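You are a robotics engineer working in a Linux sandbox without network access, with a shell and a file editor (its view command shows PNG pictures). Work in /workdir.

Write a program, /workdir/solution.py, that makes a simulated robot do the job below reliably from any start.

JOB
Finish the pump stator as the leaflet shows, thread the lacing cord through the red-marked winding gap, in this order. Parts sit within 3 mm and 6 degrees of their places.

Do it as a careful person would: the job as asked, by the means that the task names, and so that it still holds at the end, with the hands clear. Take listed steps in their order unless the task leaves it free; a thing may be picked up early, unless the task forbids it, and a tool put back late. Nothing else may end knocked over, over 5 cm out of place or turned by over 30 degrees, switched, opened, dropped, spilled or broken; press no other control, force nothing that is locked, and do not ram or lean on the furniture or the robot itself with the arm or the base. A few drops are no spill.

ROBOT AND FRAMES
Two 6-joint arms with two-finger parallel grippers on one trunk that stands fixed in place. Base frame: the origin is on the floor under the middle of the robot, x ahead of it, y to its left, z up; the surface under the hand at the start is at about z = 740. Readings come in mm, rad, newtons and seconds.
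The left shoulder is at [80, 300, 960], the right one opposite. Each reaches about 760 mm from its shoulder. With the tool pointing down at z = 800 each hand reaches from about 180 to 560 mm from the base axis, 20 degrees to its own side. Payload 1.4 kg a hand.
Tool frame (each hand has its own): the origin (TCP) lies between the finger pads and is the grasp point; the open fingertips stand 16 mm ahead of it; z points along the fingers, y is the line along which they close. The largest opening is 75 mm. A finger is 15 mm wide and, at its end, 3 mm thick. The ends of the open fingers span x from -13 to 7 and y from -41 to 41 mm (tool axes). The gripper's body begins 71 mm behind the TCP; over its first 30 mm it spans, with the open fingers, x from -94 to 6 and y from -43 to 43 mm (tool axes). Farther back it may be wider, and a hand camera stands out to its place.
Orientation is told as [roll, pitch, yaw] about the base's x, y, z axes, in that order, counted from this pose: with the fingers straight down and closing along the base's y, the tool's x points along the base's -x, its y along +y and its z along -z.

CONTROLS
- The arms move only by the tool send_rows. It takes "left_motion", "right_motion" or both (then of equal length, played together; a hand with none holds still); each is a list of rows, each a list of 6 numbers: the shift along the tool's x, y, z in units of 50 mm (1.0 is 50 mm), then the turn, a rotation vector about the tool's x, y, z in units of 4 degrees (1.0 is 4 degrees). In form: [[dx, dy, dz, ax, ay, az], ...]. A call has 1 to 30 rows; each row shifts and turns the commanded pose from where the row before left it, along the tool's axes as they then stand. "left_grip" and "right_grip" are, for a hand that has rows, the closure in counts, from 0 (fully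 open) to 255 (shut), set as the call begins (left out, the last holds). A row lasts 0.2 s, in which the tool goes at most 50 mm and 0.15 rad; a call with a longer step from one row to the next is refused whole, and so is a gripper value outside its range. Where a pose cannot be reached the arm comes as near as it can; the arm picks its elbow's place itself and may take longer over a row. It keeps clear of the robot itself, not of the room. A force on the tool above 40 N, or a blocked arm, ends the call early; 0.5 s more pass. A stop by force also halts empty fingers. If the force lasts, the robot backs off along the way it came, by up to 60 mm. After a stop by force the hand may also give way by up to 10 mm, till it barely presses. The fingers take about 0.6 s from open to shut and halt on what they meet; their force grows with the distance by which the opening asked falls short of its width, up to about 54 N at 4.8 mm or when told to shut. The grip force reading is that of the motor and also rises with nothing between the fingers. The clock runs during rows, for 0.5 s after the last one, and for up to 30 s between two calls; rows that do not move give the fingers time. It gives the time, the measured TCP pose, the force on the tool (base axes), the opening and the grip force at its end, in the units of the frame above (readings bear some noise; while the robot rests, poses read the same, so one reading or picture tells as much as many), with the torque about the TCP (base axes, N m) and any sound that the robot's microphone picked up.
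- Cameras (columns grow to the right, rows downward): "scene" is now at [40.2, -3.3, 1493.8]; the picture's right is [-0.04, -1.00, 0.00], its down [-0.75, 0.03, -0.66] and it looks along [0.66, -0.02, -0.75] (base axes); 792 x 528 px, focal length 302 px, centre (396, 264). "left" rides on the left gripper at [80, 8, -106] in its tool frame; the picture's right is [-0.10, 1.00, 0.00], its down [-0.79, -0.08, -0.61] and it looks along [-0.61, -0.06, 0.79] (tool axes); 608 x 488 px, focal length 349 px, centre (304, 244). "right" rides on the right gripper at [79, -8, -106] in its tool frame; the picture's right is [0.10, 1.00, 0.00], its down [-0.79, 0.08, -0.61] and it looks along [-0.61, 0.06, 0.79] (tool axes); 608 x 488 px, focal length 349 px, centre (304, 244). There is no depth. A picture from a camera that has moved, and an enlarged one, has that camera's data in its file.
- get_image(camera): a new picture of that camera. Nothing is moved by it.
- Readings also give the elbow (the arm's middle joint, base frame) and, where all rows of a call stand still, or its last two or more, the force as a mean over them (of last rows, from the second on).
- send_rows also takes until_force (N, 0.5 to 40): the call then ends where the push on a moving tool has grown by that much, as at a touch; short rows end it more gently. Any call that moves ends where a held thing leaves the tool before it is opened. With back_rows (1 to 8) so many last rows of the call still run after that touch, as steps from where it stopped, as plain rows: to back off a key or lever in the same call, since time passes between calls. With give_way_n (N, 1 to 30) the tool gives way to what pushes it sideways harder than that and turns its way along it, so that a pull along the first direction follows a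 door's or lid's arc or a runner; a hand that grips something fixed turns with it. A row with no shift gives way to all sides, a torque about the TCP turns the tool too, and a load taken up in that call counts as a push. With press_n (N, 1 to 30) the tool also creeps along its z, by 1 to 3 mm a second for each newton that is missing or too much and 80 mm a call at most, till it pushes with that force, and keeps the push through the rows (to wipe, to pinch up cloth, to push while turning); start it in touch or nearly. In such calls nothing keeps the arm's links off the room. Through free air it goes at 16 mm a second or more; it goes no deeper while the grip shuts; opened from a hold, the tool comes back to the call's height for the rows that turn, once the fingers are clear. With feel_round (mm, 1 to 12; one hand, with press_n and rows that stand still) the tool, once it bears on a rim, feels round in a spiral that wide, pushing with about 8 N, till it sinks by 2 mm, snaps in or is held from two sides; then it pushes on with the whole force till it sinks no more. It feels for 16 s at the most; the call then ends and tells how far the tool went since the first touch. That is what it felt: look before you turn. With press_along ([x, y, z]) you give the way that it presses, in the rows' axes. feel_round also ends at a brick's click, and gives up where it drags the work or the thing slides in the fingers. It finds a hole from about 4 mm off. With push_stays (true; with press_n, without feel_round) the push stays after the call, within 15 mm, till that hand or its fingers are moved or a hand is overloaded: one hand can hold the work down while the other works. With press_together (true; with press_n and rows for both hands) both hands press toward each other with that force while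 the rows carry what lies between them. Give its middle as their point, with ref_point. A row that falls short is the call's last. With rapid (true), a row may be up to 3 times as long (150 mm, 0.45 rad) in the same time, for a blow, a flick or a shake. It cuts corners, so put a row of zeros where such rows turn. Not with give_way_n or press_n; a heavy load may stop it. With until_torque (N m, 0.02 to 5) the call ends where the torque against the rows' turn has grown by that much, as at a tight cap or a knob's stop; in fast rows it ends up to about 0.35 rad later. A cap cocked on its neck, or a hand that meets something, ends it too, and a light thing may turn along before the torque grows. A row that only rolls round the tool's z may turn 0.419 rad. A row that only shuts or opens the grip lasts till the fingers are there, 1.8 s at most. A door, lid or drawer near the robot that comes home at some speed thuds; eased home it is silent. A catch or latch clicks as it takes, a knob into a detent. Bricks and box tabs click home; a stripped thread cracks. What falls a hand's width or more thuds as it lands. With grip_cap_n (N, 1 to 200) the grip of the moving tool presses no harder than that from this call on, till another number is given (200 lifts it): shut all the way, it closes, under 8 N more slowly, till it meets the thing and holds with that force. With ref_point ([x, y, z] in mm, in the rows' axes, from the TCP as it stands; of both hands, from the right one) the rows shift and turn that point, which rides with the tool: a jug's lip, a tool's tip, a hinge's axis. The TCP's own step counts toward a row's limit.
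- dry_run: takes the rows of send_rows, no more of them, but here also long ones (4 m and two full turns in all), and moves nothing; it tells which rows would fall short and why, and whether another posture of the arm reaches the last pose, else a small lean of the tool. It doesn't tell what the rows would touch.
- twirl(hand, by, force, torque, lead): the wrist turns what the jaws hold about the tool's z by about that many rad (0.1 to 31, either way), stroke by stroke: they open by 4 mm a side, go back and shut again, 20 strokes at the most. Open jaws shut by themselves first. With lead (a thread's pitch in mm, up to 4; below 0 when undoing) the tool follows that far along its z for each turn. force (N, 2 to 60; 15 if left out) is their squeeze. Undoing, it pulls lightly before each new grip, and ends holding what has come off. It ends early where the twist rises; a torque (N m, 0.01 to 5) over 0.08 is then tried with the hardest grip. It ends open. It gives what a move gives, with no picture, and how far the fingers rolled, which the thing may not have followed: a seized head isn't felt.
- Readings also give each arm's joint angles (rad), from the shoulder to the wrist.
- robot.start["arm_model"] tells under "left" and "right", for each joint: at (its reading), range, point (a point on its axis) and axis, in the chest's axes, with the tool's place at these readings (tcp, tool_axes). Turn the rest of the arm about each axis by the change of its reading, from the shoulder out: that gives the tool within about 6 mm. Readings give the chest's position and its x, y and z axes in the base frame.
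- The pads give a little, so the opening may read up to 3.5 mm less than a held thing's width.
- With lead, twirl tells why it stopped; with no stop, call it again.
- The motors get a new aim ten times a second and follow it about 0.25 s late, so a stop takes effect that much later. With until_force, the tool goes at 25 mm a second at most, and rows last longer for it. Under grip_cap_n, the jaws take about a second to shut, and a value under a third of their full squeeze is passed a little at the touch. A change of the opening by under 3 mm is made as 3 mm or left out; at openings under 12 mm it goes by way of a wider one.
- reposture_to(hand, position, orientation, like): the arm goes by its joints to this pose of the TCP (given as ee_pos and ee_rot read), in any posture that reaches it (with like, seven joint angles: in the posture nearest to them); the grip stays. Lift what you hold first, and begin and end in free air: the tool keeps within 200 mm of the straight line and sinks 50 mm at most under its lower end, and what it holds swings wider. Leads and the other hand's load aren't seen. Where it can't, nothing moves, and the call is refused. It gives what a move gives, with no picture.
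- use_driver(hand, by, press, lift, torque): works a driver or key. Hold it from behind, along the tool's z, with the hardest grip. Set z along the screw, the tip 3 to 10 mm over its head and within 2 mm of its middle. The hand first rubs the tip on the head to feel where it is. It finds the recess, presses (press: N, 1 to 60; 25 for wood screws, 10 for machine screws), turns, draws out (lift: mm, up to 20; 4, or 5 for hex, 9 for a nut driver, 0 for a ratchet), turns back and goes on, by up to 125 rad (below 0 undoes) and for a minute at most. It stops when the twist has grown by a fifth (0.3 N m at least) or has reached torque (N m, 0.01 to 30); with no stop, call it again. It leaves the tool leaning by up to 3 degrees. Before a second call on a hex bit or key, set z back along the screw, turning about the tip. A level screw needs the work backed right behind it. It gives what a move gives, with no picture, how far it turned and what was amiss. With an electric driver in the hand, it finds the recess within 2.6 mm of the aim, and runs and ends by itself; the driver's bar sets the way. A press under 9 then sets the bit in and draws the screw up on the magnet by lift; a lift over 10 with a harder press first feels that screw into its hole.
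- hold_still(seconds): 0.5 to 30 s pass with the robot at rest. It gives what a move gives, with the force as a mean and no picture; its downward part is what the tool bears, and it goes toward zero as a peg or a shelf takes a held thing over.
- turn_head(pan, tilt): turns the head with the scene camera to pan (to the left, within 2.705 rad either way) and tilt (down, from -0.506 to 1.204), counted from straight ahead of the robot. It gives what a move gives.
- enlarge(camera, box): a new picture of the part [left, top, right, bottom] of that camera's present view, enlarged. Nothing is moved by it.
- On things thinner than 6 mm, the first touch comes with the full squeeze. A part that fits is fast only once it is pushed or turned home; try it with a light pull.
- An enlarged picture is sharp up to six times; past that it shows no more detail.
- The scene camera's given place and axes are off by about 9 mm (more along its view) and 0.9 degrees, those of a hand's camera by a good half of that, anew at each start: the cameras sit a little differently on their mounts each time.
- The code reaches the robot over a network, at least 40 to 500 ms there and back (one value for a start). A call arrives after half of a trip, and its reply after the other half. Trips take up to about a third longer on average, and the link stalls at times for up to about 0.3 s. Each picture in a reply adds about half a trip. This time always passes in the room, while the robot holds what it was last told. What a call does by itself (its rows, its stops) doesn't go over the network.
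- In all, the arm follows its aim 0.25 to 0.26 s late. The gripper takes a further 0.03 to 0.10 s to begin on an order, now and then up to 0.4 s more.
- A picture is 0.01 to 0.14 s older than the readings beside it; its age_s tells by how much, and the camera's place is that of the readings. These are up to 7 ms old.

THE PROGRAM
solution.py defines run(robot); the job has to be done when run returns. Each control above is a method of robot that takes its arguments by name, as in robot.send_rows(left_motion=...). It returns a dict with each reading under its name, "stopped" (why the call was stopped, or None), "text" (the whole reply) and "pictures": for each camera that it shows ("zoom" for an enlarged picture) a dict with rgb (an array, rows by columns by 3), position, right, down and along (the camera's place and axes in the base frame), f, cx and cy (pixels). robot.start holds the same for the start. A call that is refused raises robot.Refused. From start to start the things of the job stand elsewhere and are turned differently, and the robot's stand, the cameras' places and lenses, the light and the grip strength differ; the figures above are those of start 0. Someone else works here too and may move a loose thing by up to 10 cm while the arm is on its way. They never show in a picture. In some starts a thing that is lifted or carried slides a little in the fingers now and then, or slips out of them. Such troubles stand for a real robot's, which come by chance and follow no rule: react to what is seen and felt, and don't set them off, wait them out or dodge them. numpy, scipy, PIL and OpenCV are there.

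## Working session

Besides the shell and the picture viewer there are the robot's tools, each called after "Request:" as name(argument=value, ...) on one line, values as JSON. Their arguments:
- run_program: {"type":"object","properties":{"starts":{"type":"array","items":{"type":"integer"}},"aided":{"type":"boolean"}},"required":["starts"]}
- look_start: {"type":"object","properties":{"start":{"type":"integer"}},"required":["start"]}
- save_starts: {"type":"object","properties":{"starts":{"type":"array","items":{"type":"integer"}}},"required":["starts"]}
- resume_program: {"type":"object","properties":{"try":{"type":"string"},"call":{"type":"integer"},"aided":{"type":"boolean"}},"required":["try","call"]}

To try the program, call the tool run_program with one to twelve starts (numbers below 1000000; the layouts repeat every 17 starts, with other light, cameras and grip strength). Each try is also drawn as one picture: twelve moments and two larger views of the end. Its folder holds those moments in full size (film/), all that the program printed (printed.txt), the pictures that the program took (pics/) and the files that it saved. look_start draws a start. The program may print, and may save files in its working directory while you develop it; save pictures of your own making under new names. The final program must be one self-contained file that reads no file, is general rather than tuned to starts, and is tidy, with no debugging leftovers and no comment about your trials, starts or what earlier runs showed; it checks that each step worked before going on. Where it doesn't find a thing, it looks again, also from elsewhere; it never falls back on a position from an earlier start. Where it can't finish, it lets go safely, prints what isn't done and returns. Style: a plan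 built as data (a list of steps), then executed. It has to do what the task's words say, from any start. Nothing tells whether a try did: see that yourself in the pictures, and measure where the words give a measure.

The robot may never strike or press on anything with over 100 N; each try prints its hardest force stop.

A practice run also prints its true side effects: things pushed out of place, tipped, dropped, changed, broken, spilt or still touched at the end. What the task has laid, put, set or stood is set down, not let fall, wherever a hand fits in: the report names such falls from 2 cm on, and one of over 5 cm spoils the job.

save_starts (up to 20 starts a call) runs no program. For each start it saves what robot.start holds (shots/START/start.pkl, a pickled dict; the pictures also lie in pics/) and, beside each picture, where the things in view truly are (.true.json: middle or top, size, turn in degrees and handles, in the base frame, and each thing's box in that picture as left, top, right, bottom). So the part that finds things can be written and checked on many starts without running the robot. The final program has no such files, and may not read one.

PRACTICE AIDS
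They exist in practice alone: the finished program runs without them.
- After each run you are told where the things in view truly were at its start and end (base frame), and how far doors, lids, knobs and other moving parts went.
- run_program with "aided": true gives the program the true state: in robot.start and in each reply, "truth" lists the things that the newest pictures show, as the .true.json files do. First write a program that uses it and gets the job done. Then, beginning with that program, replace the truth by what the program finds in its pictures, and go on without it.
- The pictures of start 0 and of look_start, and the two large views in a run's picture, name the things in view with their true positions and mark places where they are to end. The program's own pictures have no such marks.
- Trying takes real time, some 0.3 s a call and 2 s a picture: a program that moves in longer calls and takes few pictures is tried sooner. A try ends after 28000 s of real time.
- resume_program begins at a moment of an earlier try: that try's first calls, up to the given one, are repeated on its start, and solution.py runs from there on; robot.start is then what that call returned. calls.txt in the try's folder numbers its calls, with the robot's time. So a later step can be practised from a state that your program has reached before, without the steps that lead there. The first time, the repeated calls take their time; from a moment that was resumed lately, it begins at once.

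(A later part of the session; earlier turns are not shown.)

```bash
cd /workdir/dev; mkdir -p bak/c23; cp geom.py vision.py shapes.py body.py arm.py bench.py eyes.py grips.py hands.py work.py lace.py job.py bak/c23/; cat eyes.py; du -sh ../runs ../shots ../pics
```

```text
from bench import *

# ---------------------------------------------------------------- looking


class Eyes(Bench):
    AREA = np.array([(-85, -60, BENCH), (275, 500, 50)])

    def photo(self, arm, point, span):
        """A picture that covers span mm round the point, from an arm's camera or (None) the head's."""
        T, (f, size) = (arm.camera, arm.lens) if arm else (self.head, self.head_lens)
        local = apply(inv(T), point)
        half = size / 2 / np.clip(size[1] * local[2] / (span * f), 1, 6)
        middle = np.clip(size / 2 + f * local[:2] / max(local[2], 1), half, size - half)
        box = [float(value) for value in (*(middle - half), *(middle + half))]
        view = View(self.robot.enlarge(camera=arm.name if arm else "scene", box=box)["pictures"]["zoom"], T)
        view.arm = arm
        return view

    def screen(self, view, target):
        """Tell the view what may stand in front of the target."""
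        view.screens = [self.solid_for(view.arm, view.T, target)]
        return view

    def solid_for(self, watcher, camera, target, other=None):
        """What may hide the target from an arm's camera, with the other arm as it stands or in the posture given."""
        def solid(points):
            inside = np.zeros(len(points), bool)
            if target is not self.stator:
                near = (np.abs(points) < 96).all(1)
                inside[near] = self.stator.solid(points[near]) | (self.stator.lead_distance(points[near]) < 0.7)
            boxes = [(part.T, part.middle, part.half + 1.5) for part in self.parts if part is not target and not part.lost]
            for T, middle, half in boxes + [(HERE, *box) for box in self.boxes]:
                if np.linalg.norm(apply(T, middle) - points[0]) < 200:
                    inside |= (np.abs(apply(inv(T), points) - middle) < half).all(1)
            for arm in self.arms:
                if arm is watcher:
                    local = apply(arm.mount @ inv(camera), points)
                    near = (np.abs(local - (-40, 0, -35)) < (55, 65, 56)).all(1)
                    inside[near] |= arm.gripper.distance(local[near], arm.opening) < 0.8
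                else:
                    inside |= arm.distance(points, arm.joints if other is None else other, arm.opening) < 2.5
            return inside
        return solid

    def sight_stator(self, view, tries=1):
        """Set a hand camera's picture right by the stator in it, and learn from that. Gives the fit's covariance."""
        arm = view.arm
        doubt = np.diag(spread(1.5, 0.3) ** 2)
        if not arm.trimmed:
            doubt = 3 * doubt + 2 * self.calibration.doubt(arm, np.zeros(3))
        fit = locate(self.stator, [self.screen(view, self.stator)], HERE, doubt, tries)
        if fit.share < 0.42:
            other = locate(self.stator, [view], HERE, doubt + np.diag(spread(5, 0.6) ** 2), 12)
            log("  stator wide", fit.share, fit.count, "->", other.share, other.count, twist_to(HERE, other.T))
            fit = other if other.share > 0.52 and other.count > 80 else fit
        log("stator", arm.name, fit.share, fit.count, twist_to(HERE, fit.T), view=view, items=[(self.stator, fit.T)])
        if fit.count < 20 or fit.share < np.interp(fit.count, (20, 60, 120), (0.8, 0.5, 0.4)):
            return None
        seen = inv(view.T) @ fit.T
        if not arm.trimmed and fit.count > 60:
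            self.calibration.learn(arm, seen, fit.covariance)
        arm.trim(inv(arm.camera @ seen))
        view.T = arm.camera
        return fit.covariance

    def vantages(self, arm, point, elevations, distances, count=8000):
        """Camera poses and their joint angles, drawn at random, that show the point clear of the arm's own fingers."""
        def draw(*spans):
            return self.chance.uniform(*np.transpose(spans), (count, len(spans)))

        looks = Rotation.from_euler("ZYZ", draw((-180, 180), np.add(elevations, 90), (-180, 180)), degrees=True)
        cameras = np.tile(HERE, (count, 1, 1))
        cameras[:, :3, :3] = (looks * Rotation.from_euler("XY", draw((-22, -17), (-22, 22)), degrees=True)).as_matrix()
        cameras[:, :3, 3] = point - looks.apply(Z) * draw(distances)
        cameras = cameras[arm.spare(cameras @ inv(arm.mount)) > 12]
        return cameras, arm.joints_for(cameras @ inv(arm.mount))

    def shown(self, arm, camera, points, target, other=None):
        """The share of the points that this arm's camera would see from there."""
        local = apply(inv(camera), points)
        framed = (np.abs(local[:, :2]) < local[:, 2:] * arm.lens[1] / arm.lens[0] / 2.2).all(1)
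        return (framed & ~hidden(points, camera[:3, 3], self.solid_for(arm, camera, target, other))).mean()

    @staticmethod
    def nearness(arm):
        return lambda sights, postures: np.abs(postures - arm.joints).max(1)

    def vantage(self, arm, points, target, cost, elevations, distances, others=(), stay=False):
        """A cheap posture that shows the points and keeps clear of the other arm in these postures, from farther off if need be."""
        cameras, postures = self.vantages(arm, points.mean(0), elevations, distances)
        if stay and np.linalg.norm(points.mean(0) - arm.camera[:3, 3]) < distances[1] + 30:
            cameras, postures = np.r_[[arm.camera], cameras], np.r_[[arm.told + arm.offsets], postures]
        options = []
        for k in np.argsort(cost(unit(points.mean(0) - cameras[:, :3, 3]), postures))[:1500]:
            if all(self.elbow_room(arm, postures[k], other) > 35 for other in others) and self.clearance(arm, postures[k], 25) > 18:
                options.append((self.shown(arm, cameras[k], points, target, *others[:1]) - len(options) / 200, k))
                if options[-1][0] > 0.85 or len(options) > 40:
                    break
        if not options and distances[1] < 350:
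            return self.vantage(arm, points, target, cost, elevations, (distances[1], distances[1] + 150), others, stay)
        if not options:
            log("no vantage", arm.name)
            raise Unreachable(f"the {arm.name} camera has no place to look from")
        log("vantage", arm.name, max(options)[0], len(options), cameras[max(options)[1]][:3, 3] - points.mean(0))
        return postures[max(options)[1]]

    def find_mount(self, arm):
        """Find where the camera sits on its hand from the open fingers in its picture."""
        R = arm.mount[:3, :3]
        doubt = np.diag(spread(1, 0.5) ** 2)
        doubt[:3, :3] = R @ np.diag([5.0, 5.0, 9.0]) ** 2 @ R.T
        view = self.photo(arm, apply(arm.tool, (0, 0, -5)), 125)
        view.T = arm.mount
        fit = locate(Fingers(arm.opening), [view], HERE, doubt, 24, 5)
        log("mount", arm.name, fit.share, twist_to(HERE, fit.T), view=view, items=[(Fingers(arm.opening), fit.T)])
        if fit.share > 0.75:
            self.calibration.set_mount(arm, inv(fit.T) @ arm.mount, fit.covariance)
        return fit.share > 0.75

    def find_stator(self):
        """Find the copper ring in the head's picture, then the whole stator in an enlarged one."""
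        picture = self.robot.get_image(camera="scene")["pictures"]["scene"]
        view = View(picture)
        self.head, self.head_lens = view.told, (view.f, view.size)
        grid = np.stack(np.meshgrid(np.arange(300, 800, 4.0), np.arange(-450, 450, 4.0), 740 - BENCH + 25), -1)[:, :, 0]
        radius = 4 * np.hypot(*np.meshgrid(np.arange(-25, 26), np.arange(-25, 26)))
        ring, beside = np.abs(radius - 60) < 9, (radius < 35) | (np.abs(radius - 89) < 9)
        copper = sample(view.shades, view.project(grid)[0]) @ np.float32(COPPER)
        score = cv2.filter2D(copper, -1, ring / ring.sum() - beside / beside.sum())
        peaks = np.argwhere(score == cv2.dilate(score, np.ones((25, 25), np.uint8)))
        for peak in sorted(map(tuple, peaks), key=lambda peak: -score[peak])[:2]:
            view = self.photo(None, grid[peak], 240)
            for yaw in (0, 0, 7, -7, 15, -15):
                guess = shift(grid[peak] - Z * 25) @ turn(Z, yaw)
                fit = locate(self.stator, [view], guess, np.r_[9, 9, 9, np.radians([1, 1, 2])], 20)
                log("scene", fit.share, fit.count, fit.T[:3, 3], view=view, items=[(self.stator, fit.T)])
                if fit.share > 0.55:
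                    self.head = inv(fit.T) @ view.told
                    middle = view.at_height(view.project(fit.T[:3, 3])[0], 740 - BENCH)
                    self.calibration.move_base(inv(shift(middle) @ turn(Z, np.degrees(rotvec(fit.T[:3, :3])[2]) / 2)))
                    return True
        return False

    def calibrate(self, arm, sightings=4):
        """Look at the stator from several unlike postures to learn the arm's errors."""
        options = [joints for joints in self.vantages(arm, Z * 15, (38, 65), (210, 300))[1]
                   if arm.linkage.tool(joints)[2, 3] > 135][:60]
        visited, good = [], 0
        for _ in range(sightings + 4):
            usable = [joints for joints in options if self.clearance(arm, joints) > 25]
            if visited:
                joints = max(usable, key=lambda joints: min(np.linalg.norm(joints - old) for old in visited))
            else:
                joints = min(usable, key=lambda joints: np.abs(joints[4:]).sum())
            visited.append(joints)
            self.travel(arm, joints, 0)
            good += self.sight_stator(self.photo(arm, Z * 15, 190 if good else 260), 30 if good < 3 else 10) is not None
            if good == sightings:
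                return
        raise Trouble(f"the {arm.name} camera could not find the stator")

    def search(self, kind, view, poses, floor, keep):
        """Rated fits of this kind of part, posed like one of these but anywhere on the bench; nothing shows under floor."""
        shape, slopes, guesses = kind(HERE), slopes_of(view, kind.CUE), []
        view.screens = [lambda points: points[:, 2] < floor]
        for T, column in itertools.product(poses, np.linspace(0.1, 0.9, 5)):
            centre = apply(T, shape.middle)
            middle = view.at_height(view.size * (column, 0.5), centre[2])
            here = shift(middle - centre) @ T
            edges = moved(here, shape.edges(apply(inv(here), view.T[:3, 3])))
            edges = edges[(edges[:, 2] > floor - 0.5) & (edges[:, 9:] == kind.CUE).all(1)]
            guesses += [(score, middle + way, shift(way) @ here) for score, way in scan(view, slopes, edges, middle, 4)
                        if score > 0.2 and (np.abs(middle + way - self.AREA[0]) < self.AREA[1]).all()]
        centres = np.reshape([centre for _, centre, _ in guesses], (-1, 3))
        behind = hidden(centres, view.T[:3, 3], lambda points: (np.hypot(points[:, 0], points[:, 1]) < 80) & (points[:, 2] < 35))
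        rated = []
        for score, centre, T in sorted(itertools.compress(guesses, ~behind), key=lambda guess: -guess[0]):
            if len(rated) < keep and sum(np.linalg.norm(apply(fit.T, shape.middle) - centre) < 15 for _, fit in rated) < 4:
                fit = refine(shape, [view], T, np.r_[6, 6, 1.2, np.radians([1.5, 1.5, 5])], (5, 4, 3, 2))
                rated.append((score * fit.share, fit))
        return sorted(rated, key=lambda sighting: -sighting[0])

    def overviews(self, *rounds):
        """Pictures of places on the bench; each round of places is shown by the head's camera and then by the hands'."""
        for places in rounds:
            points = [np.r_[place, BENCH + 15] for place in places]
            for arm in self.arms:
                if not arm.held:
                    self.park(arm)
            yield from (self.photo(None, point, 240) for point in points)
            for point in points:
                arm = self.nearest(point)
                with contextlib.suppress(Unreachable):
                    self.travel(arm, self.vantage(arm, point[None], None, self.nearness(arm), (55, 85), (280, 360)))
                    yield self.photo(arm, point, 240)

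    def uprights(self, kind, view):
        return self.search(kind, view, [shift(0, 0, BENCH + kind.FOOT)], BENCH + kind.RACK, 24)

    def survey(self, wanted):
        """Find the parts that stand in their racks; wanted tells how many there are of each kind."""
        sightings, self.parts = {kind: [] for kind in wanted}, []
        places = [(x, y) for x in (-60, -230, 60) for y in (235, -230, -430, 430, 0)]
        for number, view in enumerate(self.overviews(places)):
            found, strictness = [], 1 if number < len(places) else 0.7
            for kind, count in wanted.items():
                sightings[kind] += self.uprights(kind, view)
                log(kind.NAME, [(round(m, 2), fit.T[:3, 3].round()) for m, fit in sorted(sightings[kind], key=lambda s: -s[0])][:8])
                count += len(found)
                for merit, fit in sorted(sightings[kind], key=lambda sighting: -sighting[0]):
                    place = fit.T[:2, 3]
                    free = all(np.hypot(*(place - part.T[:2, 3])) > 20 for part in found)
                    if free and len(found) < count and merit > kind.SURE * strictness:
                        found.append(kind(fit.T, racked=True))
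            if len(found) == sum(wanted.values()):
                break
        else:
            raise Trouble("not all parts are to be seen")
        self.parts = found
        for family in (Wedge, Separator, Sleeve):
            self.berths[family] = np.array([part.T[:3, 3] * (1, 1, 0) for part in found if part.family is family])
            self.racks[family] = [(berth + Z * (BENCH + family.RACK / 2), np.array([25, 28, family.RACK / 2]))
                                  for berth in self.berths[family]]
        first = max(self.berths[Separator], key=lambda berth: berth[1])
        self.racks[Separator] += [(first + middle + Z * BENCH, np.array(half)) for middle, half in Separator.RACK_END]

    def sightings(self, part):
        """Poses in which a part may be lying, each with the camera that saw it, searching outward from where it was."""
        place = part.centre[:2]
        grid = sorted(itertools.product((-240, -90, 60), range(-400, 401, 200)), key=lambda each: np.linalg.norm(each - place))
        poses = [shift(Z * (BENCH + 6)) @ turn(Z, yaw) @ part.lying(roll) for yaw in range(0, 180, 6) for roll in part.ROLLS]
        tried = [other.centre for other in self.standing([part])]
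        for view in self.overviews([place], grid[:6], grid[6:]):
            fits = self.search(type(part), view, poses, BENCH, 16)
            log("lying", part.NAME, [(round(m, 2), round(f.merit, 2), apply(f.T, part.middle).round(), f.T[:3, 2].round(2)) for m, f in fits[:4]],
                view=view, items=[(part, fit.T) for _, fit in fits[:1]])
            for rating, fit in fits:
                centre = apply(fit.T, part.middle)
                tethered = np.linalg.norm(centre - Stator.KNOT) < part.CORD + part.LENGTH
                if rating > 0.2 and tethered and all(np.linalg.norm(centre - other) > 22 for other in tried):
                    tried.append(centre)
                    yield fit.T, view.T
1.1G	../runs
78M	../shots
4.0K	../pics
```

```bash
cd /workdir/dev; cat hands.py
```

```text
from grips import *

# ---------------------------------------------------------------- taking hold of parts


class Hands(Planner):
    DRIFT = np.diag(spread(0.8, 0.4) ** 2)
    SNUG = np.r_[1.2, 0.4, 1.2, np.radians([1, 2, 1])]
    SLID = np.r_[5, 0.4, 5, np.radians([1.5, 10, 1.5])]
    # A hoisted bodkin comes down here with its tail along x, so that the slack of its cord can't fall across it.
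    LANDING = station(Stator.GAP + 8, 175, BENCH) @ turn(Z, -28)

    def settle(self, arm, goal, tolerance, tries=5):
        """Bring the tool to the goal by its readings, but no deeper than what it bears on."""
        moving = arm.glide(goal)
        for _ in range(tries):
            miss = twist_to(arm.tool, goal)[:3]
            log("  settle", miss, arm.force)
            miss[2] *= miss[2] > 0 or arm.force[2] < 3.5
            if not moving or np.linalg.norm(miss * (1, 1, 0.7)) < tolerance:
                break
            moving = arm.glide(shift(0.8 * miss) @ arm.aim)

    def lead(self, arm, carried, goal, way, step, force=3.5, steer=0.6, give=12):
        """Advance a pose that rides on the tool along this way to the goal; False if it bears on something first."""
        lag = max(arm.lag @ way, 0)
        for _ in range(30):
            here = arm.tool @ carried
            miss = twist_to(here, goal)
            ahead = miss[:3] @ way
            log("  lead", ahead, miss[:3] - ahead * way, "lag", arm.lag, arm.force)
            if ahead < 1.2:
                return True
            if -arm.force @ way > force or arm.lag @ way > lag + give:
                break
            advance = min(ahead, max(ahead / 2, 2.5), step) * way + steer * (miss[:3] - ahead * way)
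            turning = steer * miss[3:] * (np.linalg.norm(miss[3:]) > np.radians(1))
            if not arm.glide(nudged(here, np.r_[advance, turning]) @ inv(here) @ arm.aim, pause=2):
                break
        return False

    def exposed(self, part):
        """Points along a part that are not sunk in a rack, the stator or a hand."""
        points = apply(part.T, part.spine(0, part.LENGTH))
        covered = self.solid_for(None, HERE, part)(points)
        return points if covered.all() else points[~covered]

    def look_at(self, arm, part, doubt, tries, wider=None):
        """Find a part in a hand's own picture, as that arm's readings place it; a poor fit is tried again with the wider doubt."""
        stray = np.sqrt(np.diag(doubt)[:3].max())
        view = self.screen(self.photo(arm, part.centre, part.LENGTH + 25 + 5 * stray), part)
        fit = locate(part, [view], part.T, doubt, tries)
        if fit.share < 0.7 and wider is not None:
            other = locate(part, [view], part.T, wider, 8)
            log("  wide", fit.share, "->", other.share, other.count, twist_to(part.T, other.T))
            fit = other if other.share > max(fit.share + 0.15, 0.75) else fit
        log("look", arm.name, part.NAME, fit.share, fit.count, twist_to(part.T, fit.T),
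            np.sqrt(np.diag(fit.covariance))[:3] if fit.count else None, view=view, items=[(part, fit.T)])
        return fit if fit.count >= 15 and part.coloured(view, fit.T) else Fit(part.T)

    def lookout(self, arm, part, tool, again):
        """A posture near this hold from which the part is seen from another side."""
        near = arm.joints_for(tool @ shift(-Z * self.BACK_OFF)) + self.chance.normal(0, 0.4 * again, 6)
        unwanted = np.array([unit(part.centre - (tool @ arm.mount)[:3, 3]), part.T[:3, 2]])
        others = [arm.partner.joints] if arm.partner.held else []
        alike = 0.8 if part.racked or others else 0.4

        def cost(sights, postures):
            return np.abs(postures - near) @ (2, 2, 1, 1, 1, 0.5) + 10 * np.maximum(np.abs(sights @ unwanted.T) - alike, 0).sum(1)

        try:
            return self.vantage(arm, self.exposed(part), part, cost, (0 if others else 15, 70), (170, 240), others)
        except Unreachable:
            return arm.joints_for(tool @ shift(-Z * self.BACK_OFF))

    def make_out(self, arm, part, hold, doubt, opening, demands=(0.72, 0.62, 0.52, 0.45)):
        """Look at a part from one place after another till the best fit meets the demand; gives it with its sight line, or None."""
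        sightings = []
        for again, demand in enumerate(demands):
            self.travel(arm, self.lookout(arm, part, part.T @ hold.T, again > 0), opening)
            fit = self.look_at(arm, part, np.diag(doubt ** 2) * (3 if again else 1), 24 if again else 8)
            sightings.append((fit, np.r_[unit(part.centre - arm.camera[:3, 3]), 0, 0, 0]))
            best = max(sightings, key=lambda sighting: sighting[0].share)
            if best[0].share > demand:
                return best
        return None

    def close_in(self, arm, part, hold, doubt):
        """Steer a hand to just short of its hold on a part, by its own pictures."""
        sighting = self.make_out(arm, part, hold, doubt, hold.opening)
        if not sighting:
            raise Trouble(f"the {part.NAME} is not to be seen in the other hand") if arm.partner.held else Lost(part)
        fit, sight = sighting
        if part.racked and not arm.partner.held:
            self.move_rack(part.family, apply(fit.T, part.middle) - part.centre, part)
        part.T, doubt = fit.T, fit.covariance + 3 * self.DRIFT
        self.travel(arm, arm.joints_for(part.T @ hold.T @ shift(-Z * self.BACK_OFF)))
        # One picture leaves the distance in doubt, so that is settled from here before the fingers come near.
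        fit = self.look_at(arm, part, doubt, 3, doubt + np.outer(sight, sight) * 11 ** 2)
        if fit.share > 0.7:
            part.T = nudged(part.T, sight * (twist_to(part.T, fit.T) @ sight))
        self.settle(arm, part.T @ hold.T @ shift(-Z * 14), 2.5)
        fit = self.look_at(arm, part, doubt, 3, doubt + np.outer(sight, sight) * 6 ** 2)
        if fit.share > 0.6:
            part.T = fit.T
        elif fit.share > 0.4:
            tip = apply(hold.T, Z * Gripper.TIP)
            part.T = shift(apply(fit.T, tip) - apply(part.T, tip)) @ part.T

    def grasp(self, arm, part, hold, doubt):
        """Shut the fingers on a part; the hands may still creep meanwhile, so the hold is read off afterward."""
        self.close_in(arm, part, hold, doubt)
        offered = inv(arm.partner.tool) @ part.T
        self.settle(arm, part.T @ hold.T, 1.2)
        log("closing", bool(arm.partner.held), twist_to(HERE, inv(part.T @ hold.T) @ arm.tool))
        shut = any(arm.rest(5 if hold.force > 8 else 14, opening=0, grip_cap_n=hold.force) for _ in range(2))
        astray = twist_to(HERE, inv((arm.partner.tool @ offered if arm.partner.held else part.T) @ hold.T) @ arm.tool)
        log("closed", arm.opening, astray, arm.force)
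        if not shut or not -3.5 < arm.opening - hold.width < 2 or arm.opening < min(hold.width - 2, 0.7):
            part.lost, part.misses = not (part.racked or arm.partner.held), part.misses + 1
            self.back_off(arm, hold.opening)
            raise Trouble(f"the fingers missed the {part.NAME}")
        arm.keep(part, Hold(hold.T @ nudged(HERE, astray * (1, 0, 1, 0, 1, 0)), hold.width))

    def back_off(self, arm, opening):
        arm.held = None
        arm.rest(4, opening=opening)
        arm.glide(arm.aim @ shift(-Z * (self.BACK_OFF + 10)))

    def move_rack(self, family, way, without):
        """Where one part of a rack proves to stand elsewhere, so does the rest of that rack."""
        way = way * (1, 1, 0)
        self.racks[family] = [(middle + way, half) for middle, half in self.racks[family]]
        for part in self.standing([without]):
            if part.family is family and part.racked and not part.seated:
                part.T = shift(way) @ part.T

    def slack(self, arm, doubt):
        """The covariance of the held part's pose for this doubt in the tool's frame."""
        lever = leverage(arm.tool, (arm.tool @ arm.in_hand)[:3, 3])
        return lever @ np.diag(doubt ** 2) @ lever.T

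    def fit_held(self, arm, view, may_have_slid=True):
        """Find the held part in its own hand's picture; a fit that is too poor counts as none."""
        part, prior = arm.held, arm.tool @ arm.expected
        self.screen(view, part)
        log_held(self, arm, view, may_have_slid)
        fit = refine(part, [view], arm.tool @ arm.in_hand, self.slack(arm, self.SNUG), (8, 5, 3, 2), prior)
        if min(fit.share, fit.ends) < 0.7 and may_have_slid:
            other = locate(part, [view], prior, self.slack(arm, self.SLID), 8, 2)
            log("  wide", fit.share, fit.ends, "->", other.share, other.ends, other.count, twist_to(HERE, inv(prior) @ other.T))
            gain = other.share - fit.share + max(other.ends - fit.ends - 0.1, 0)
            if gain > 0.25 and other.share > 0.65 and other.count > 40:
                log("SLID")
                fit = other
                arm.keep(part, Hold(inv(fit.T) @ arm.tool, arm.hold.width))
        log("held", part.NAME, fit.share, fit.ends, fit.count, twist_to(HERE, inv(prior) @ fit.T), view=view, items=[(part, fit.T)])
        if fit.share < 0.3:
            return Fit(part.T)
        arm.in_hand, part.T = inv(arm.tool) @ fit.T, fit.T
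        return fit

    def inspect(self, arm):
        """See how the held part sits in the fingers."""
        arm.held.T = arm.tool @ arm.in_hand
        return self.fit_held(arm, self.photo(arm, arm.held.centre, arm.held.LENGTH + 40))

    def pick(self, chain):
        """Take a part up; where it doesn't show in the fingers, its place has to be empty."""
        (arm, hold), part = chain.links[0], chain.part
        doubt = np.r_[7, 7, 3.2, np.radians([2, 2, 2])] if part.racked else spread(3.5, 2)
        part.T = chain.start
        self.grasp(arm, part, hold, doubt)
        home, part.seated = part.T, False
        arm.glide(shift(Z * 40) @ arm.aim, 6)
        if self.inspect(arm).share < (0.6 if hold.width < 2 else 0.3):
            part.T = home
            if self.make_out(arm, part, hold, doubt, None, (0.72,)):
                arm.held = None
                raise Trouble(f"the fingers missed the {part.NAME}")
            part.T = arm.tool @ arm.in_hand

    def hand_over(self, chain):
        (giver, given), (taker, taken) = chain.links[:2]
        part = giver.held
        self.travel(giver, giver.joints_for(self.meeting(giver, given, taken)))
        self.inspect(giver)
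        if giver.hold is given:
            checkpoint(self, "meeting")
            self.grasp(taker, part, taken, spread(4, 2))
            self.back_off(giver, given.opening)
            self.inspect(taker)

    def sight_rests(self, view, trusted):
        """Make a hand camera's picture agree with the bodkin's rests, if it shows them; a trusted one tells where they are."""
        boxes = self.racks[Separator][-3:]
        origin, stray = shift(boxes[1][0]), 7 if trusted else 4
        rests = Rests([(middle - origin[:3, 3], half) for middle, half in boxes])
        view.screens = [lambda points: np.any([(np.abs(points - middle) < half - 0.3).all(1) for middle, half in self.boxes], 0)]
        fit = locate(rests, [view], origin, np.r_[stray, stray, 3, np.radians([0.5, 0.5, 1])], 12, 5)
        log("rests", fit.share, fit.count, twist_to(origin, fit.T), view=view, items=[(rests, fit.T)])
        if fit.share < 0.55 or fit.count < 60:
            return False
        way = twist_to(origin, fit.T)[:3] * (trusted, trusted, 0)
        self.move_rack(Separator, way, None)
        view.T = shift(way) @ origin @ inv(fit.T) @ view.T
        return True

    def hovering(self, part, T):
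        """The gap between a part at this pose and what it would rest on."""
        return self.gap(np.insert(apply(T, part.spots), 3, 0, 1), [part])

    def set_down(self, arm, tools):
        """Lower the held part onto the bench under the roomiest of these tool poses, and let go."""
        part = arm.held
        tools = [shift(Z * (BENCH + 15 - min(apply(T @ arm.in_hand, part.spots)[:, 2].min(), T[2, 3] - 16))) @ T for T in tools]
        tool = max(tools, key=lambda T: min(arm.spare(T), self.clearance(arm, arm.joints_for(T))))
        self.travel(arm, arm.joints_for(tool))
        self.lead(arm, HERE, shift(-Z * 25) @ tool, -Z, 4)
        part.T, part.lost = arm.tool @ arm.in_hand, True
        self.back_off(arm, arm.hold.opening)

    def put_away(self, arm):
        """Lay the held part on a free spot of the bench; one that bears on something is let go where it is."""
        if self.hovering(arm.held, arm.tool @ arm.in_hand) > 1:
            spots = itertools.product((-140, -180, -220), (0, 60, -60, 120, -120), (0, 40, -40))
            self.set_down(arm, [shift(x, y, 0) @ tool_axes(heading, 35) for x, y, heading in spots])
        else:
            self.back_off(arm, arm.hold.opening)

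    def refit_lying(self, part, view, T, camera, doubt):
        """Fit a lying part, which another camera saw at T, trying all resting poses that look the same from there."""
        centre, axis = apply(T, part.middle), T[:3, 2]
        sight = unit(centre - camera[:3, 3])
        hinge = unit(np.cross(sight, axis))
        poses = [shift(centre + sight * depth) @ headed(turn(hinge, angle)[:3, :3] @ axis) @ inv(headed(axis)) @ shift(-centre) @ T
                 for depth in np.arange(-15, 16, 3.0) for angle in range(-32, 33, 4)]
        covariance = np.diag(doubt ** 2)
        covariance[:3, :3] += np.outer(sight, sight) * 6 ** 2
        covariance[3:, 3:] += np.outer(hinge, hinge) * np.radians(10) ** 2
        lever = leverage(shift(centre), T[:3, 3])
        resting = [each for each in poses if abs(self.hovering(part, each)) < 1.9]
        return best_fit(part, [view], resting, 2.5 * doubt[0], T, lever @ covariance @ lever.T)

    def weigh(self, part, view, guesses, camera, doubt, demand):
        """The best of these rated poses, which that camera gave, after a fit to another picture that meets the demand."""
        fits = [(merit, self.refit_lying(part, view, T, camera, doubt)) for merit, T in guesses]
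        rated = [(merit + fit.merit + part.favour(view, fit.T), fit.T) for merit, fit in fits if fit.share > 0.35 and fit.count > 20]
        rated = sorted(rated, key=lambda guess: -guess[0])[:4]
        log("study", [(round(m, 2), round(f.merit, 2), round(f.share, 2), apply(f.T, part.middle).round(1), f.T[2, :3].round(2)) for m, f in fits],
            view=view, items=[(part, rated[0][1])] if rated else [])
        if not rated or max(fit.share for _, fit in fits) < demand:
            raise Lost(part)
        return rated

    def study(self, part, camera, strayed):
        """Find out from two sides how a lying part lies; that camera has told roughly where. One that has strayed must show clearly."""
        arm = self.nearest(part.centre)
        guesses = [(0, part.T @ S) for S in part.LOOKALIKES]
        for elevations, first in (((65, 85), True), ((25, 40), False)):
            def cost(sights, postures):
                return np.abs(postures - arm.joints).max(1) + 5 * np.abs(sights @ part.T[:3, 2])

            self.travel(arm, self.vantage(arm, self.exposed(part), part, cost, elevations, (170, 240)))
            view = self.photo(arm, part.centre, part.LENGTH + 70)
            agrees = self.sight_rests(view, first)
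            doubt = spread(6, 3) if first else spread(1.2 if agrees else 3.5, 1.2)
            guesses = self.weigh(part, self.screen(view, part), guesses, camera, doubt, 0.58 * (strayed and first))
            part.T, camera = guesses[0][1], view.T
        for _ in range(3):
            part.T = shift(-Z * np.clip(self.hovering(part, part.T), -1.2, 1.2)) @ part.T
        return part.T

    def search_rack(self, part):
        """Look over a part's whole rack for one of its kind, as it may have been mixed up with a neighbour; gives its pose."""
        berths = self.berths[part.family]
        self.move_rack(part.family, berths[0] - self.racks[part.family][0][0], part)
        for view in self.overviews([berths.mean(0)[:2]]):
            for merit, fit in self.uprights(type(part), view):
                log("rack", part.NAME, merit, fit.T[:2, 3], np.linalg.norm(berths[:, :2] - fit.T[:2, 3], axis=1).min())
                if merit > 0.7 * part.SURE and np.linalg.norm(berths[:, :2] - fit.T[:2, 3], axis=1).min() < 18:
                    return fit.T
        raise Lost(part)

    def find(self, part):
        """Search the bench for a lying part; one that lies nowhere may still stand in its rack."""
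        part.lost = True
        for T, camera in itertools.islice(self.sightings(part), 8):
            with contextlib.suppress(Lost, Unreachable):
                part.T = self.study(type(part)(T), camera, np.hypot(*(apply(T, part.middle) - part.centre)[:2]) > 60)
                part.lost = part.racked = part.seated = False
                log_truth(part.NAME)
                return
        if not part.racked:
            raise Lost(part)
        part.T, part.lost = self.search_rack(part), False

    def way_out(self, part):
        """The level way into the open for a lying part, or None if nothing stands close beside it."""
        def gap(way, distance, rise):
            return self.hovering(part, shift(way * distance + Z * rise) @ part.T)

        ways = unit(np.cross(Z, part.T[:3, 2])) * [[1], [-1]]
        if min(gap(way, distance, 2) for way in ways for distance in range(2, 23, 2)) > 0:
            return None
        return max(ways, key=lambda way: sum(gap(way, distance, 2 + distance / 4) for distance in range(2, 29, 2)))

    def carry_out(self, chain, way):
        """Lift a part that is hemmed in and put it down in the open."""
        arm, hold = chain.links[0]
        self.pick(chain)
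        self.set_down(arm, [shift(way * distance) @ chain.start @ hold.T for distance in (25, 30, 35)])

    def floor(self, points):
        """The height of the lowest among the tops that lie under these points."""
        tops = [np.where((np.abs(points - middle) < half)[:, :2].all(1), middle[2] + half[2], BENCH) for middle, half in self.boxes]
        return np.max(tops, 0).min()

    def trace_cord(self, arm, part):
        """Look down on the cord that leaves a lying part; gives frames along it, 2 mm apart."""
        points = np.vstack([part.tail + level_ring((42, 42), 22), part.T[:3, 3] + Z * 22])
        self.travel(arm, self.vantage(arm, points, part, self.nearness(arm), (74, 86), (190, 260)))
        view = self.photo(arm, points.mean(0), part.LENGTH + 110)
        self.sight_rests(view, True)
        seen = locate(part, [self.screen(view, part)], part.T, spread(3, 1.5), 12).T
        return [shift(Z * (self.floor(apply(T, level_ring((7, 6), 0))) - BENCH)) @ T for T in part.cord(view, seen)]

    def trail(self, part, cord):
        """The way of fingertips that hang a part from this length of cord and lay it down with the cord nearly taut."""
        hang = part.LENGTH + cord
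        arch = [apply(turn(Y, angle), Z * (hang - 6)) for angle in (6, 28, 50)]
        return [part.centre + Z * (hang + 20), *apply(self.LANDING, [Z * (hang + 20), *arch, (hang - cord / 2, 0, cord / 2 + 5)])]

    def hoisting(self, part):
        """An arm, its opening, and the poses of its tool that go astride the part's cord, lift it, and trail it down in the open."""
        nearest = self.nearest(part.centre)
        for arm in (nearest, nearest.partner):
            frames = list(enumerate(self.trace_cord(arm, part)))[self.chance.integers(6, 14):]
            for opening, (k, frame), heading, tilt in itertools.product((24, 18, 12), frames, (0, 180, 20, 200, -20, 160), (8, 20, 35)):
                tool, upright = (frame @ tool_axes(heading, lean) @ shift(1 - Gripper.FRONT, 0, -Gripper.TIP) for lean in (tilt, 0))
                stroke = np.array([shift(Z * height) @ tool for height in (45, 0, 20)]
                                  + [shift(stop - frame[:3, 3]) @ upright for stop in self.trail(part, 2 * k)])
                if arm.spare(stroke).min() > 12 and all(self.room_at(arm, T, 1.4 * opening, part) > 0.5 for T in stroke):
                    log("tow", opening, k, arm.name, tool[:3, 2], tool[:3, 1], frame[:3, 3])
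                    return arm, opening, stroke
        raise Trouble(f"no finger reaches the {part.NAME}")

    def hoist(self, part):
        """Pinch the cord of a part that no grip fits round, and carry the part into the open by it."""
        part.misses = 0
        arm, opening, (above, astride, *onward) = self.hoisting(part)
        self.travel(arm, arm.joints_for(above), opening)
        self.settle(arm, shift(Z * 25) @ astride, 2)
        self.lead(arm, HERE, shift(-Z * 8) @ astride, -Z, 4)
        log("astride", view=self.photo(arm, arm.tool[:3, 3], 140))
        arm.rest(14, opening=0, grip_cap_n=5)
        log("pinched", arm.opening, view=self.photo(arm, arm.tool[:3, 3], 140))
        part.T, part.lost = shift(apply(self.LANDING, X * part.LENGTH / 2) - part.centre) @ part.T, True
        for tool in onward:
            if not arm.glide(tool, 5):
                break
            log("towed", arm.opening, view=self.photo(arm, arm.tool[:3, 3] - Z * 40, 240))
        arm.rest(4, opening=opening)
        arm.glide(shift(Z * 50) @ arm.aim)
```

```bash
cd /workdir/dev; ./py build.py /workdir/solution.py | grep -v ^unused; cp /workdir/solution.py bak/final_078.py; diff bak/final_074.py bak/final_078.py; cd ..; python3 -c "import ast;ast.parse(open('solution.py').read())"; grep -nE "log\(|log_|checkpoint|truth|open\(|pickle|import " solution.py; du -sh runs/* | sort -h | tail -8
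```

```text
never used: []
self.? : []
long lines: [] lines 2639
579c579
<         self.T, self.home, self.racked = T, T, racked
---
>         self.T, self.racked = T, racked
606a607,610
>     def coloured(self, view, T):
>         """Whether what a picture shows at this pose has the right colour, where parts differ by that alone."""
>         return True
> 
610a615,618
>     @property
>     def family(self):
>         return Sleeve if isinstance(self, Sleeve) else type(self)
> 
627a636
>     HUES = {"red": 0, "yellow": 48, "blue": 215}
637a647,653
>     def coloured(self, view, T):
>         points = apply(T, self.spine(3, self.LENGTH - 3))
>         shown = view.shows(points)
>         colour = np.median(sample(view.plain, view.project(points[shown] if shown.any() else points)[0]), 0)
>         hue = cv2.cvtColor(colour[None, None], cv2.COLOR_RGB2HSV)[0, 0, 0]
>         return max(self.HUES, key=lambda name: np.cos(np.radians(hue - self.HUES[name]))) == self.COLOUR
> 
1118c1134
<         self.parts, self.racks = [], {}
---
>         self.parts, self.racks, self.berths = [], {}, {}
1433a1450,1452
>     def uprights(self, kind, view):
>         return self.search(kind, view, [shift(0, 0, BENCH + kind.FOOT)], BENCH + kind.RACK, 24)
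> 
1441c1460
<                 sightings[kind] += self.search(kind, view, [shift(0, 0, BENCH + kind.FOOT)], BENCH + kind.RACK, 24)
---
>                 sightings[kind] += self.uprights(kind, view)
1453,1455c1472,1476
<         self.racks = {family: [(np.r_[part.T[:2, 3], BENCH + part.RACK / 2], np.array([25, 28, part.RACK / 2]))
<                                for part in found if isinstance(part, family)] for family in (Wedge, Separator, Sleeve)}
<         first = max((middle * (1, 1, 0) for middle, _ in self.racks[Separator]), key=lambda place: place[1])
---
>         for family in (Wedge, Separator, Sleeve):
>             self.berths[family] = np.array([part.T[:3, 3] * (1, 1, 0) for part in found if part.family is family])
>             self.racks[family] = [(berth + Z * (BENCH + family.RACK / 2), np.array([25, 28, family.RACK / 2]))
>                                   for berth in self.berths[family]]
>         first = max(self.berths[Separator], key=lambda berth: berth[1])
1847c1868
<         return fit if fit.count >= 15 else Fit(part.T)
---
>         return fit if fit.count >= 15 and part.coloured(view, fit.T) else Fit(part.T)
1883,1884c1904
<             family = next(family for family in self.racks if isinstance(part, family))
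<             self.move_rack(family, apply(fit.T, part.middle) - part.centre, part)
---
>             self.move_rack(part.family, apply(fit.T, part.middle) - part.centre, part)
1922c1942
<             if isinstance(part, family) and part.racked and not part.seated:
---
>             if part.family is family and part.racked and not part.seated:
1955c1975
<         part.T = part.home = chain.start
---
>         part.T = chain.start
1957c1977
<         part.home, part.seated = part.T, False
---
>         home, part.seated = part.T, False
1960c1980
<             part.T = part.home
---
>             part.T = home
2052a2073,2082
>     def search_rack(self, part):
>         """Look over a part's whole rack for one of its kind, as it may have been mixed up with a neighbour; gives its pose."""
>         berths = self.berths[part.family]
>         self.move_rack(part.family, berths[0] - self.racks[part.family][0][0], part)
>         for view in self.overviews([berths.mean(0)[:2]]):
>             for merit, fit in self.uprights(type(part), view):
>                 if merit > 0.7 * part.SURE and np.linalg.norm(berths[:, :2] - fit.T[:2, 3], axis=1).min() < 18:
>                     return fit.T
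>         raise Lost(part)
> 
2063c2093
<         part.T, part.lost = part.home, False
---
>         part.T, part.lost = self.search_rack(part), False
8:import collections
9:import contextlib
10:import functools
11:import heapq
12:import itertools
14:import cv2
15:import numpy as np
16:from scipy.spatial.transform import Rotation
134:    levels = np.log(rgb + 12)
1616:                colour = np.log(sample(view.plain, view.project(face)[0]) + 6)
4.6M	runs/049_start201
4.6M	runs/067_start374
4.6M	runs/070_start201
4.6M	runs/073_start439
4.7M	runs/071_start411
13M	runs/006_start0
18M	runs/005_start7
25M	runs/007_start16
```

```bash
cd /workdir/dev; cat job.py work.py
```

```text
from lace import *

# ---------------------------------------------------------------- the job


class Job(Lacer):
    KIT = {BlueSleeve: 1, YellowSleeve: 1, RedSleeve: 1, Separator: 3, Wedge: 6}
    TRIES = 6

    def find_cameras(self):
        """Raise the arms out of the head's view, and find each hand's camera on its mount."""
        for arm in self.arms:
            found = self.find_mount(arm)
            arm.follow(arm.swing(arm.told, self.parked(arm)))
            for roll in (0, 0.5, -0.5, 1, -1):
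                if not found:
                    rolled = self.parked(arm) + (0, 0, 0, 0, 0, roll)
                    arm.follow(arm.swing(arm.told, rolled) + [rolled] * 2)
                    found = self.find_mount(arm)
            if not found:
                raise Trouble(f"the {arm.name} camera can't make out its fingers")

    def face_stator(self):
        if not self.find_stator():
            for pan, tilt in itertools.product((0, 0.35, -0.35), (0.85, 0.65)):
                self.robot.turn_head(pan=pan, tilt=tilt)
                if self.find_stator():
                    return
            raise Trouble("the stator is not to be seen")

    def find_parts(self):
        self.survey(self.KIT)
        self.parts.append(Bodkin(shift(self.racks[Separator][-3][0] + Z * 14) @ turn(Z, 90) @ Bodkin.lying()))

    def find_bodkin(self):
        self.find(next(part for part in self.parts if isinstance(part, Bodkin)))

    def clear_hands(self):
        for arm in self.arms:
            self.park(arm)

    def recover(self, trouble):
        """Get the hands free after a step has gone wrong; a part that slipped out at its seat may have gone in."""
        if isinstance(trouble, Lost):
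            trouble.part.lost = not trouble.part.seated
            for arm in self.arms:
                if arm.held is trouble.part:
                    arm.held = None
        for arm in self.arms:
            if not (arm.held and isinstance(arm.held, Bodkin) and arm.held.seated):
                self.withdraw(arm)

    def give_up(self, trouble):
        for action in (functools.partial(self.recover, trouble), lambda: self.holder and self.put_away(self.holder), self.clear_hands):
            with contextlib.suppress(Trouble, self.robot.Refused):
                action()

    def attempt(self, step):
        """Carry out a step, anew after each trouble; gives the last trouble if it could not be done."""
        trouble = None
        for _ in range(self.TRIES):
            try:
                if trouble:
                    self.recover(trouble)
                return step.action(self, *step.arguments)
            except (Trouble, ArithmeticError, LookupError, ValueError, self.robot.Refused) as error:
                trouble = error
                log("TROUBLE", trouble, traceback.format_exc(), view=self.photo(None, np.array([-60, -60, -50.0]), 450) if hasattr(self, "head") else None)
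                checkpoint(self, "trouble")
        return trouble


Step = collections.namedtuple("Step", "name action arguments", defaults=((),))


def plan(job):
    gap = Gap()
    seats = [*map(Slot, Stator.OPEN_SLOTS[::-1]), *map(Pocket, Stator.POCKETS), *map(Lead, (RedSleeve, YellowSleeve, BlueSleeve))]
    return [Step("finding the hands' cameras", Job.find_cameras),
            Step("finding the stator", Job.face_stator),
            *(Step(f"measuring the {arm.name} arm", Job.calibrate, (arm,)) for arm in job.arms),
            Step("finding the parts", Job.find_parts),
            *(Step(seat.name, Job.fit, (seat,)) for seat in seats),
            Step("finding the bodkin", Job.find_bodkin),
            Step(gap.name, Job.fit, (gap,)),
            Step("drawing the bodkin out of the gap", Job.draw_out, (gap,)),
            Step("drawing the cord through", Job.draw_through, (gap,)),
            Step("laying the bodkin down", Job.lay_down, (gap,)),
            Step("clearing the hands", Job.clear_hands)]


def run(robot):
    job = Job(robot)
    steps = plan(job)
    for index, step in enumerate(steps):
        trouble = job.attempt(step)
        if trouble:
            job.give_up(trouble)
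            print(f"Stopped because {trouble}. Not done: {'; '.join(step.name for step in steps[index:])}.")
            return
    print("The stator is finished and the cord is threaded.")
from hands import *

# ---------------------------------------------------------------- putting parts in


class Fitter(Hands):
    def post(self, arm, tools, points, part, stay=True):
        """Send the other hand's camera to where it sees these points from the side while the arm's tool takes these poses."""
        watcher = arm.partner
        own = unit(points.mean(0) - (tools[0] @ arm.mount)[:3, 3])
        near = watcher.joints + self.chance.normal(0, 0.5 * (not stay), 6)

        def cost(sights, postures):
            return np.abs(postures - near).max(1) + 10 * np.maximum(np.abs(sights @ own) - 0.5, 0)

        others = [arm.joints_for(tool) for tool in tools] + [arm.joints]
        try:
            self.travel(watcher, self.vantage(watcher, points, part, cost, (15, 60), (220, 320), others, stay), insist=False)
        except Unreachable:
            self.park(watcher)
        else:
            if not watcher.trimmed:
                self.sight_stator(self.photo(watcher, Z * 25, 200), 12)

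    def watch(self, arm, point, span, part):
        """A picture of a part from an arm's camera that the stator has set right, or None."""
        local = apply(inv(arm.camera), point)
        if not (arm.trimmed and local[2] < 510 and (np.abs(local[:2]) < local[2] * arm.lens[1] / arm.lens[0] / 2).all()):
            return None
        view = self.photo(arm, point, span)
        self.sight_stator(view)
        return self.screen(view, part)

    def measure(self, arm, seat, span=125):
        """Set the held part's pose right by pictures of it with the stator; True if the other hand's camera bears it out."""
        part = arm.held
        part.T = arm.tool @ arm.in_hand
        point = (part.centre + seat.over(seat.T, seat.STROKE)[:3, 3]) / 2
        own = self.photo(arm, point, span)
        placed = self.sight_stator(own, 4 if arm.trimmed else 16)
        part.T = arm.tool @ arm.in_hand
        lever, snug = leverage(HERE, part.T[:3, 3]), self.slack(arm, self.SNUG)
        placed = self.DRIFT * (2 if arm.trimmed else 12) if placed is None else 4 * lever @ placed @ lever.T + self.DRIFT / 4
        view = self.watch(arm.partner, point, span, part)
        held = self.fit_held(arm, own, not view or locate(part, [view], part.T, placed + 4 * snug).share < 0.7)
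        log("MEAS own", seat=seat, part=part)
        in_the_open = seat.offset(part.T)[0] > seat.STROKE + 8
        return bool(view) and self.compare(arm, view, placed, 4 * (held.covariance if held.count > 35 else snug), in_the_open)

    def compare(self, arm, view, placed, held, in_the_open):
        """Correct the hand's place and the part's place in it, with these covariances, if the other hand's picture shows it."""
        part = arm.held
        fit, slack = locate(part, [view], part.T, placed + held, 3), self.slack(arm, self.SLID)
        if fit.share < 0.75 and in_the_open:
            other = locate(part, [view], part.T, placed + slack, 12)
            log("  wide", fit.share, fit.merit, "->", other.share, other.merit, twist_to(part.T, other.T))
            if other.share > 0.8 and other.merit > fit.merit + 0.2:
                fit, held = other, slack
        miss = twist_to(part.T, fit.T)
        log("watched", fit.share, fit.count, miss, view=view, items=[(part, fit.T)])
        if fit.share <= 0.6 or fit.count < 20:
            return False
        arm.trim(nudged(part.T, placed @ np.linalg.solve(placed + held, miss)) @ inv(part.T))
        arm.in_hand, part.T = inv(arm.tool) @ fit.T, fit.T
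        log("MEAS both", part=part)
        if held is slack and (np.array(apart(arm.expected, arm.in_hand)) > (3, 5)).any():
            log("SLID by watcher")
            arm.keep(part, Hold(inv(arm.in_hand), arm.hold.width))
        return True

    def enter(self, arm, seat, chain, sure):
        """Line the held part up with the seat's mouth and lead it in; True if the pictures show it inside.

        One camera leaves the distance in doubt, so both have to see it at the mouth unless sure is given.
        """
        def lead(lift):
            self.lead(arm, arm.in_hand, seat.over(chain.way, lift), -seat.out, 3, seat.FORCE)

        self.measure(arm, seat)
        lead(seat.STROKE + 4)
        for _ in range(6):
            sure = self.measure(arm, seat) or sure
            lift, miss = seat.offset(arm.held.T)
            log("AT", lift - seat.STROKE, miss)
            if np.linalg.norm(miss) < seat.PLAY:
                break
            arm.glide(shift(-0.8 * miss) @ seat.over(arm.aim, max(seat.STROKE + 5 - lift, 0)))
        log("SURE", sure)
        if not sure:
            return False
        checkpoint(self, "mouth")
        depth, arm.expected = min(seat.ENTRY, seat.STROKE - chain.lift), arm.in_hand
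        lead(seat.STROKE - depth)
        self.measure(arm, seat)
        lift, miss = seat.offset(arm.held.T)
        log("ENTRY", lift < seat.STROKE - depth / 2 and np.linalg.norm(miss) < seat.ASTRAY, lift - seat.STROKE, miss)
        if lift > seat.STROKE - depth / 2 or np.linalg.norm(miss) > seat.ASTRAY:
            return False
        self.lead(arm, arm.in_hand, seat.over(chain.way, chain.lift), -seat.out, 7, seat.FORCE + 2.5, 0.2)
        checkpoint(self, "release")
        self.measure(arm, seat)
        seat.released = max(seat.offset(arm.held.T)[0], 0)
        log("RELEASE", seat.released < min(seat.STROKE - 0.7 * depth, seat.DROP + 4), seat.offset(arm.held.T))
        return seat.released < min(seat.STROKE - 0.7 * depth, seat.DROP + 4)

    def insert(self, chain, seat):
        """Put the held part into its seat and let go; False if it has slid so that it needs another hold."""
        arm, hold = chain.links[0]
        part = arm.held
        tools = [seat.over(chain.way, lift) @ hold.T for lift in (seat.STROKE, chain.lift, seat.STROKE + self.APPROACH)]
        self.travel(arm, arm.joints_for(tools[-1]))
        points = np.vstack([apply(seat.over(chain.way, seat.STROKE + 4), part.spine(0, part.LENGTH * 0.6)),
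                            apply(seat.T, part.spine(*part.SHOWN))])
        checkpoint(self, "approach")
        for attempt in range(8):
            self.post(arm, tools, points, part, attempt % 2 == 0)
            self.measure(arm, seat, 200)
            if arm.hold is not hold:
                return False
            self.lead(arm, arm.in_hand, seat.over(chain.way, seat.STROKE + self.HOVER), -seat.out, 14, 8)
            seat.part, seat.arm, part.seated = part, arm, True
            if self.enter(arm, seat, chain, attempt > 1):
                arm.let_go(5)
                arm.glide(seat.over(arm.aim, seat.RETREAT), 6)
                return True
            part.seated, seat.released = False, np.inf
            arm.glide(seat.over(arm.aim, seat.STROKE + 25 - min(seat.offset(part.T)[0], seat.STROKE - seat.ENTRY)), 5)
            arm.keep(part, arm.hold)
        raise Trouble(f"the {part.NAME} would not go in")

    def look_across(self, arm, seat):
        """Take a camera to where it sees a seat across the bore."""
        way = apply(turn(Z, self.chance.uniform(-25, 25)), unit(seat.T[:3, 3] * (1, 1, 0)))
        points = apply(seat.T, seat.part.spine(*seat.part.SHOWN))
        with contextlib.suppress(Unreachable):
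            self.travel(arm, self.vantage(arm, points, seat.part, lambda sights, _: -sights @ way, (25, 50), (170, 260),
                                          [arm.partner.joints]), insist=False)
            self.sight_stator(self.photo(arm, Z * 25, 200), 12)

    def examine(self, seat, lookers):
        """Find how the part has come to rest in its seat; where it doesn't show, these arms look from elsewhere in turn."""
        part = seat.part
        point = apply(seat.T, Z * np.mean(part.SHOWN))
        for looker in (None, *lookers):
            if looker:
                self.look_across(looker, seat)
            views = [self.watch(arm, point, 130, part) for arm in self.arms]
            T = seat.find([view for view in views if view])
            for view in filter(None, views):
                log("examine", view.arm.name, view=view, items=[(part, seat.T if T is None else T)])
            log_truth(part.NAME)
            if T is not None:
                part.T, part.seated, part.lost = T, True, False
                return
        part.seated = False
        raise Lost(part)

    def touching(self, arm, tool, way, part, T):
        """Where the shut fingers, coming along this way toward a tool pose, first touch a part that stands at T."""
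        balls, tool = arm.gripper.balls(0), shift(-way * 20) @ tool
        for _ in range(12):
            gap = min((part.distance(apply(inv(T) @ tool, balls[:, :3])) - balls[:, 3]).min(),
                      arm.gripper.distance(apply(inv(tool) @ T, part.spots), 0).min())
            if gap < 0.2:
                break
            tool = shift(way * gap) @ tool
        return tool

    def fingering(self, part, way, points, goal):
        """An arm and the two ends of a stroke of its shut fingers that pushes the part to the goal, near one of the points."""
        tools = []
        for heading, tilt, roll in itertools.product(range(0, 360, 15), range(0, 80, 8), range(-90, 91, 30)):
            axes = tool_axes(heading, tilt) @ turn(Z, roll)
            corners = apply(axes, Gripper.SHUT_TIP)
            leading = corners @ (way - Z / 2)
            tools += [shift(point - corners[leading > leading.max() - 2].mean(0)) @ axes for point in points]
        tools, options = np.array(tools), []
        for arm in self.arms:
            spares = np.min([arm.spare(shift(by) @ tools) for by in (Z * 35 - way * 5, way * 10)], 0)
            for k in self.chance.permutation(np.flatnonzero(spares > 6))[:200]:
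                if self.room_at(arm, tools[k], 0, part) > 0.5:
                    first = shift(-way * 5) @ self.touching(arm, tools[k], way, part, part.T)
                    last = self.touching(arm, tools[k], way, part, goal)
                    gap = min(self.room_at(arm, T, 0, part) for T in (shift(Z * 35) @ first, first, last))
                    spare = min(spares[k], arm.spare(last))
                    if gap > 0.5 and spare > 4:
                        cost = scarce(gap, 5, 16) + scarce(spare, 45, 60) + apart(first, tools[k])[0] / 2 + 3 * first[2, 2]
                        options.append((cost, len(options), arm, first, last))
        if not options:
            raise Trouble(f"no finger reaches the {part.NAME}")
        log("fingering", len(options), min(options)[0], min(options)[2].name, min(options)[3][:3, 1:].T, twist_to(*min(options)[3:]))
        return min(options)[2:]

    def nudge(self, seat, way, points, goal):
        """Push a seated part along this way, near one of these points, with the shut fingertips till it would stand at the goal."""
        part = seat.part
        arm, first, last = self.fingering(part, way, points, goal)
        above = shift(Z * 35) @ first
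        self.travel(arm, arm.joints_for(above), 0)
        self.post(arm, [first, last, above], self.exposed(part), part)
        for height in (35, 12, 0):
            self.settle(arm, shift(Z * height) @ first, 2.5 if height else 1.5)
            self.sight_stator(self.photo(arm, part.centre, 160), 12)
        self.lead(arm, HERE, last, way, 3, 8)
        log("nudged", twist_to(last, arm.tool), view=self.photo(arm.partner, part.centre, 100))
        arm.glide(shift(-way * 6) @ arm.aim, 3)
        arm.glide(shift(Z * 40) @ arm.aim, 6)

    def plan_for(self, seat):
        """The chain for the part in the hand, or for the handiest one; a hemmed-in part is first brought into the open."""
        holder = self.holder
        parts = [part for part in self.parts if isinstance(part, seat.kind) and (not part.seated or holder and holder.held is part)]
        for moves in range(5):
            if all(part.lost for part in parts):
                self.find(parts[0])
            known = [part for part in parts if not part.lost]
            chain = self.chain(seat, known, holder)
            part = chain.part if chain else known[0]
            lying = not (holder or part.racked or moves == 4)
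            if lying and isinstance(part, Bodkin) and (not chain or part.misses > 1):
                self.hoist(part)
            elif lying and chain and len(chain.links) > 1 and self.way_out(part) is not None:
                self.carry_out(chain, self.way_out(part))
            else:
                break
        if not chain:
            raise Trouble("no grip takes it there")
        return chain

    def place(self, seat):
        for _ in range(12):
            chain = self.plan_for(seat)
            if not chain.links[0][0].held:
                self.pick(chain)
            elif len(chain.links) > 1:
                self.hand_over(chain)
            elif self.insert(chain, seat):
                return
        raise Trouble("it keeps sliding in the fingers")

    def fit(self, seat):
        """Put a part into its seat and see that it sits right; one that was lost there is looked for there once more."""
        if seat.part and seat.part.lost and not self.holder:
            with contextlib.suppress(Lost):
                self.examine(seat, (seat.arm, seat.arm.partner))
        for _ in range(6):
            if self.holder or not (seat.part and seat.part.seated):
                self.place(seat)
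                checkpoint(self, "placed")
            self.examine(seat, (seat.arm.partner, seat.arm) * 2)
            push = seat.remedy(seat.part)
            if not push:
                return
            self.nudge(seat, *push)
        raise Trouble("it won't sit right")
```

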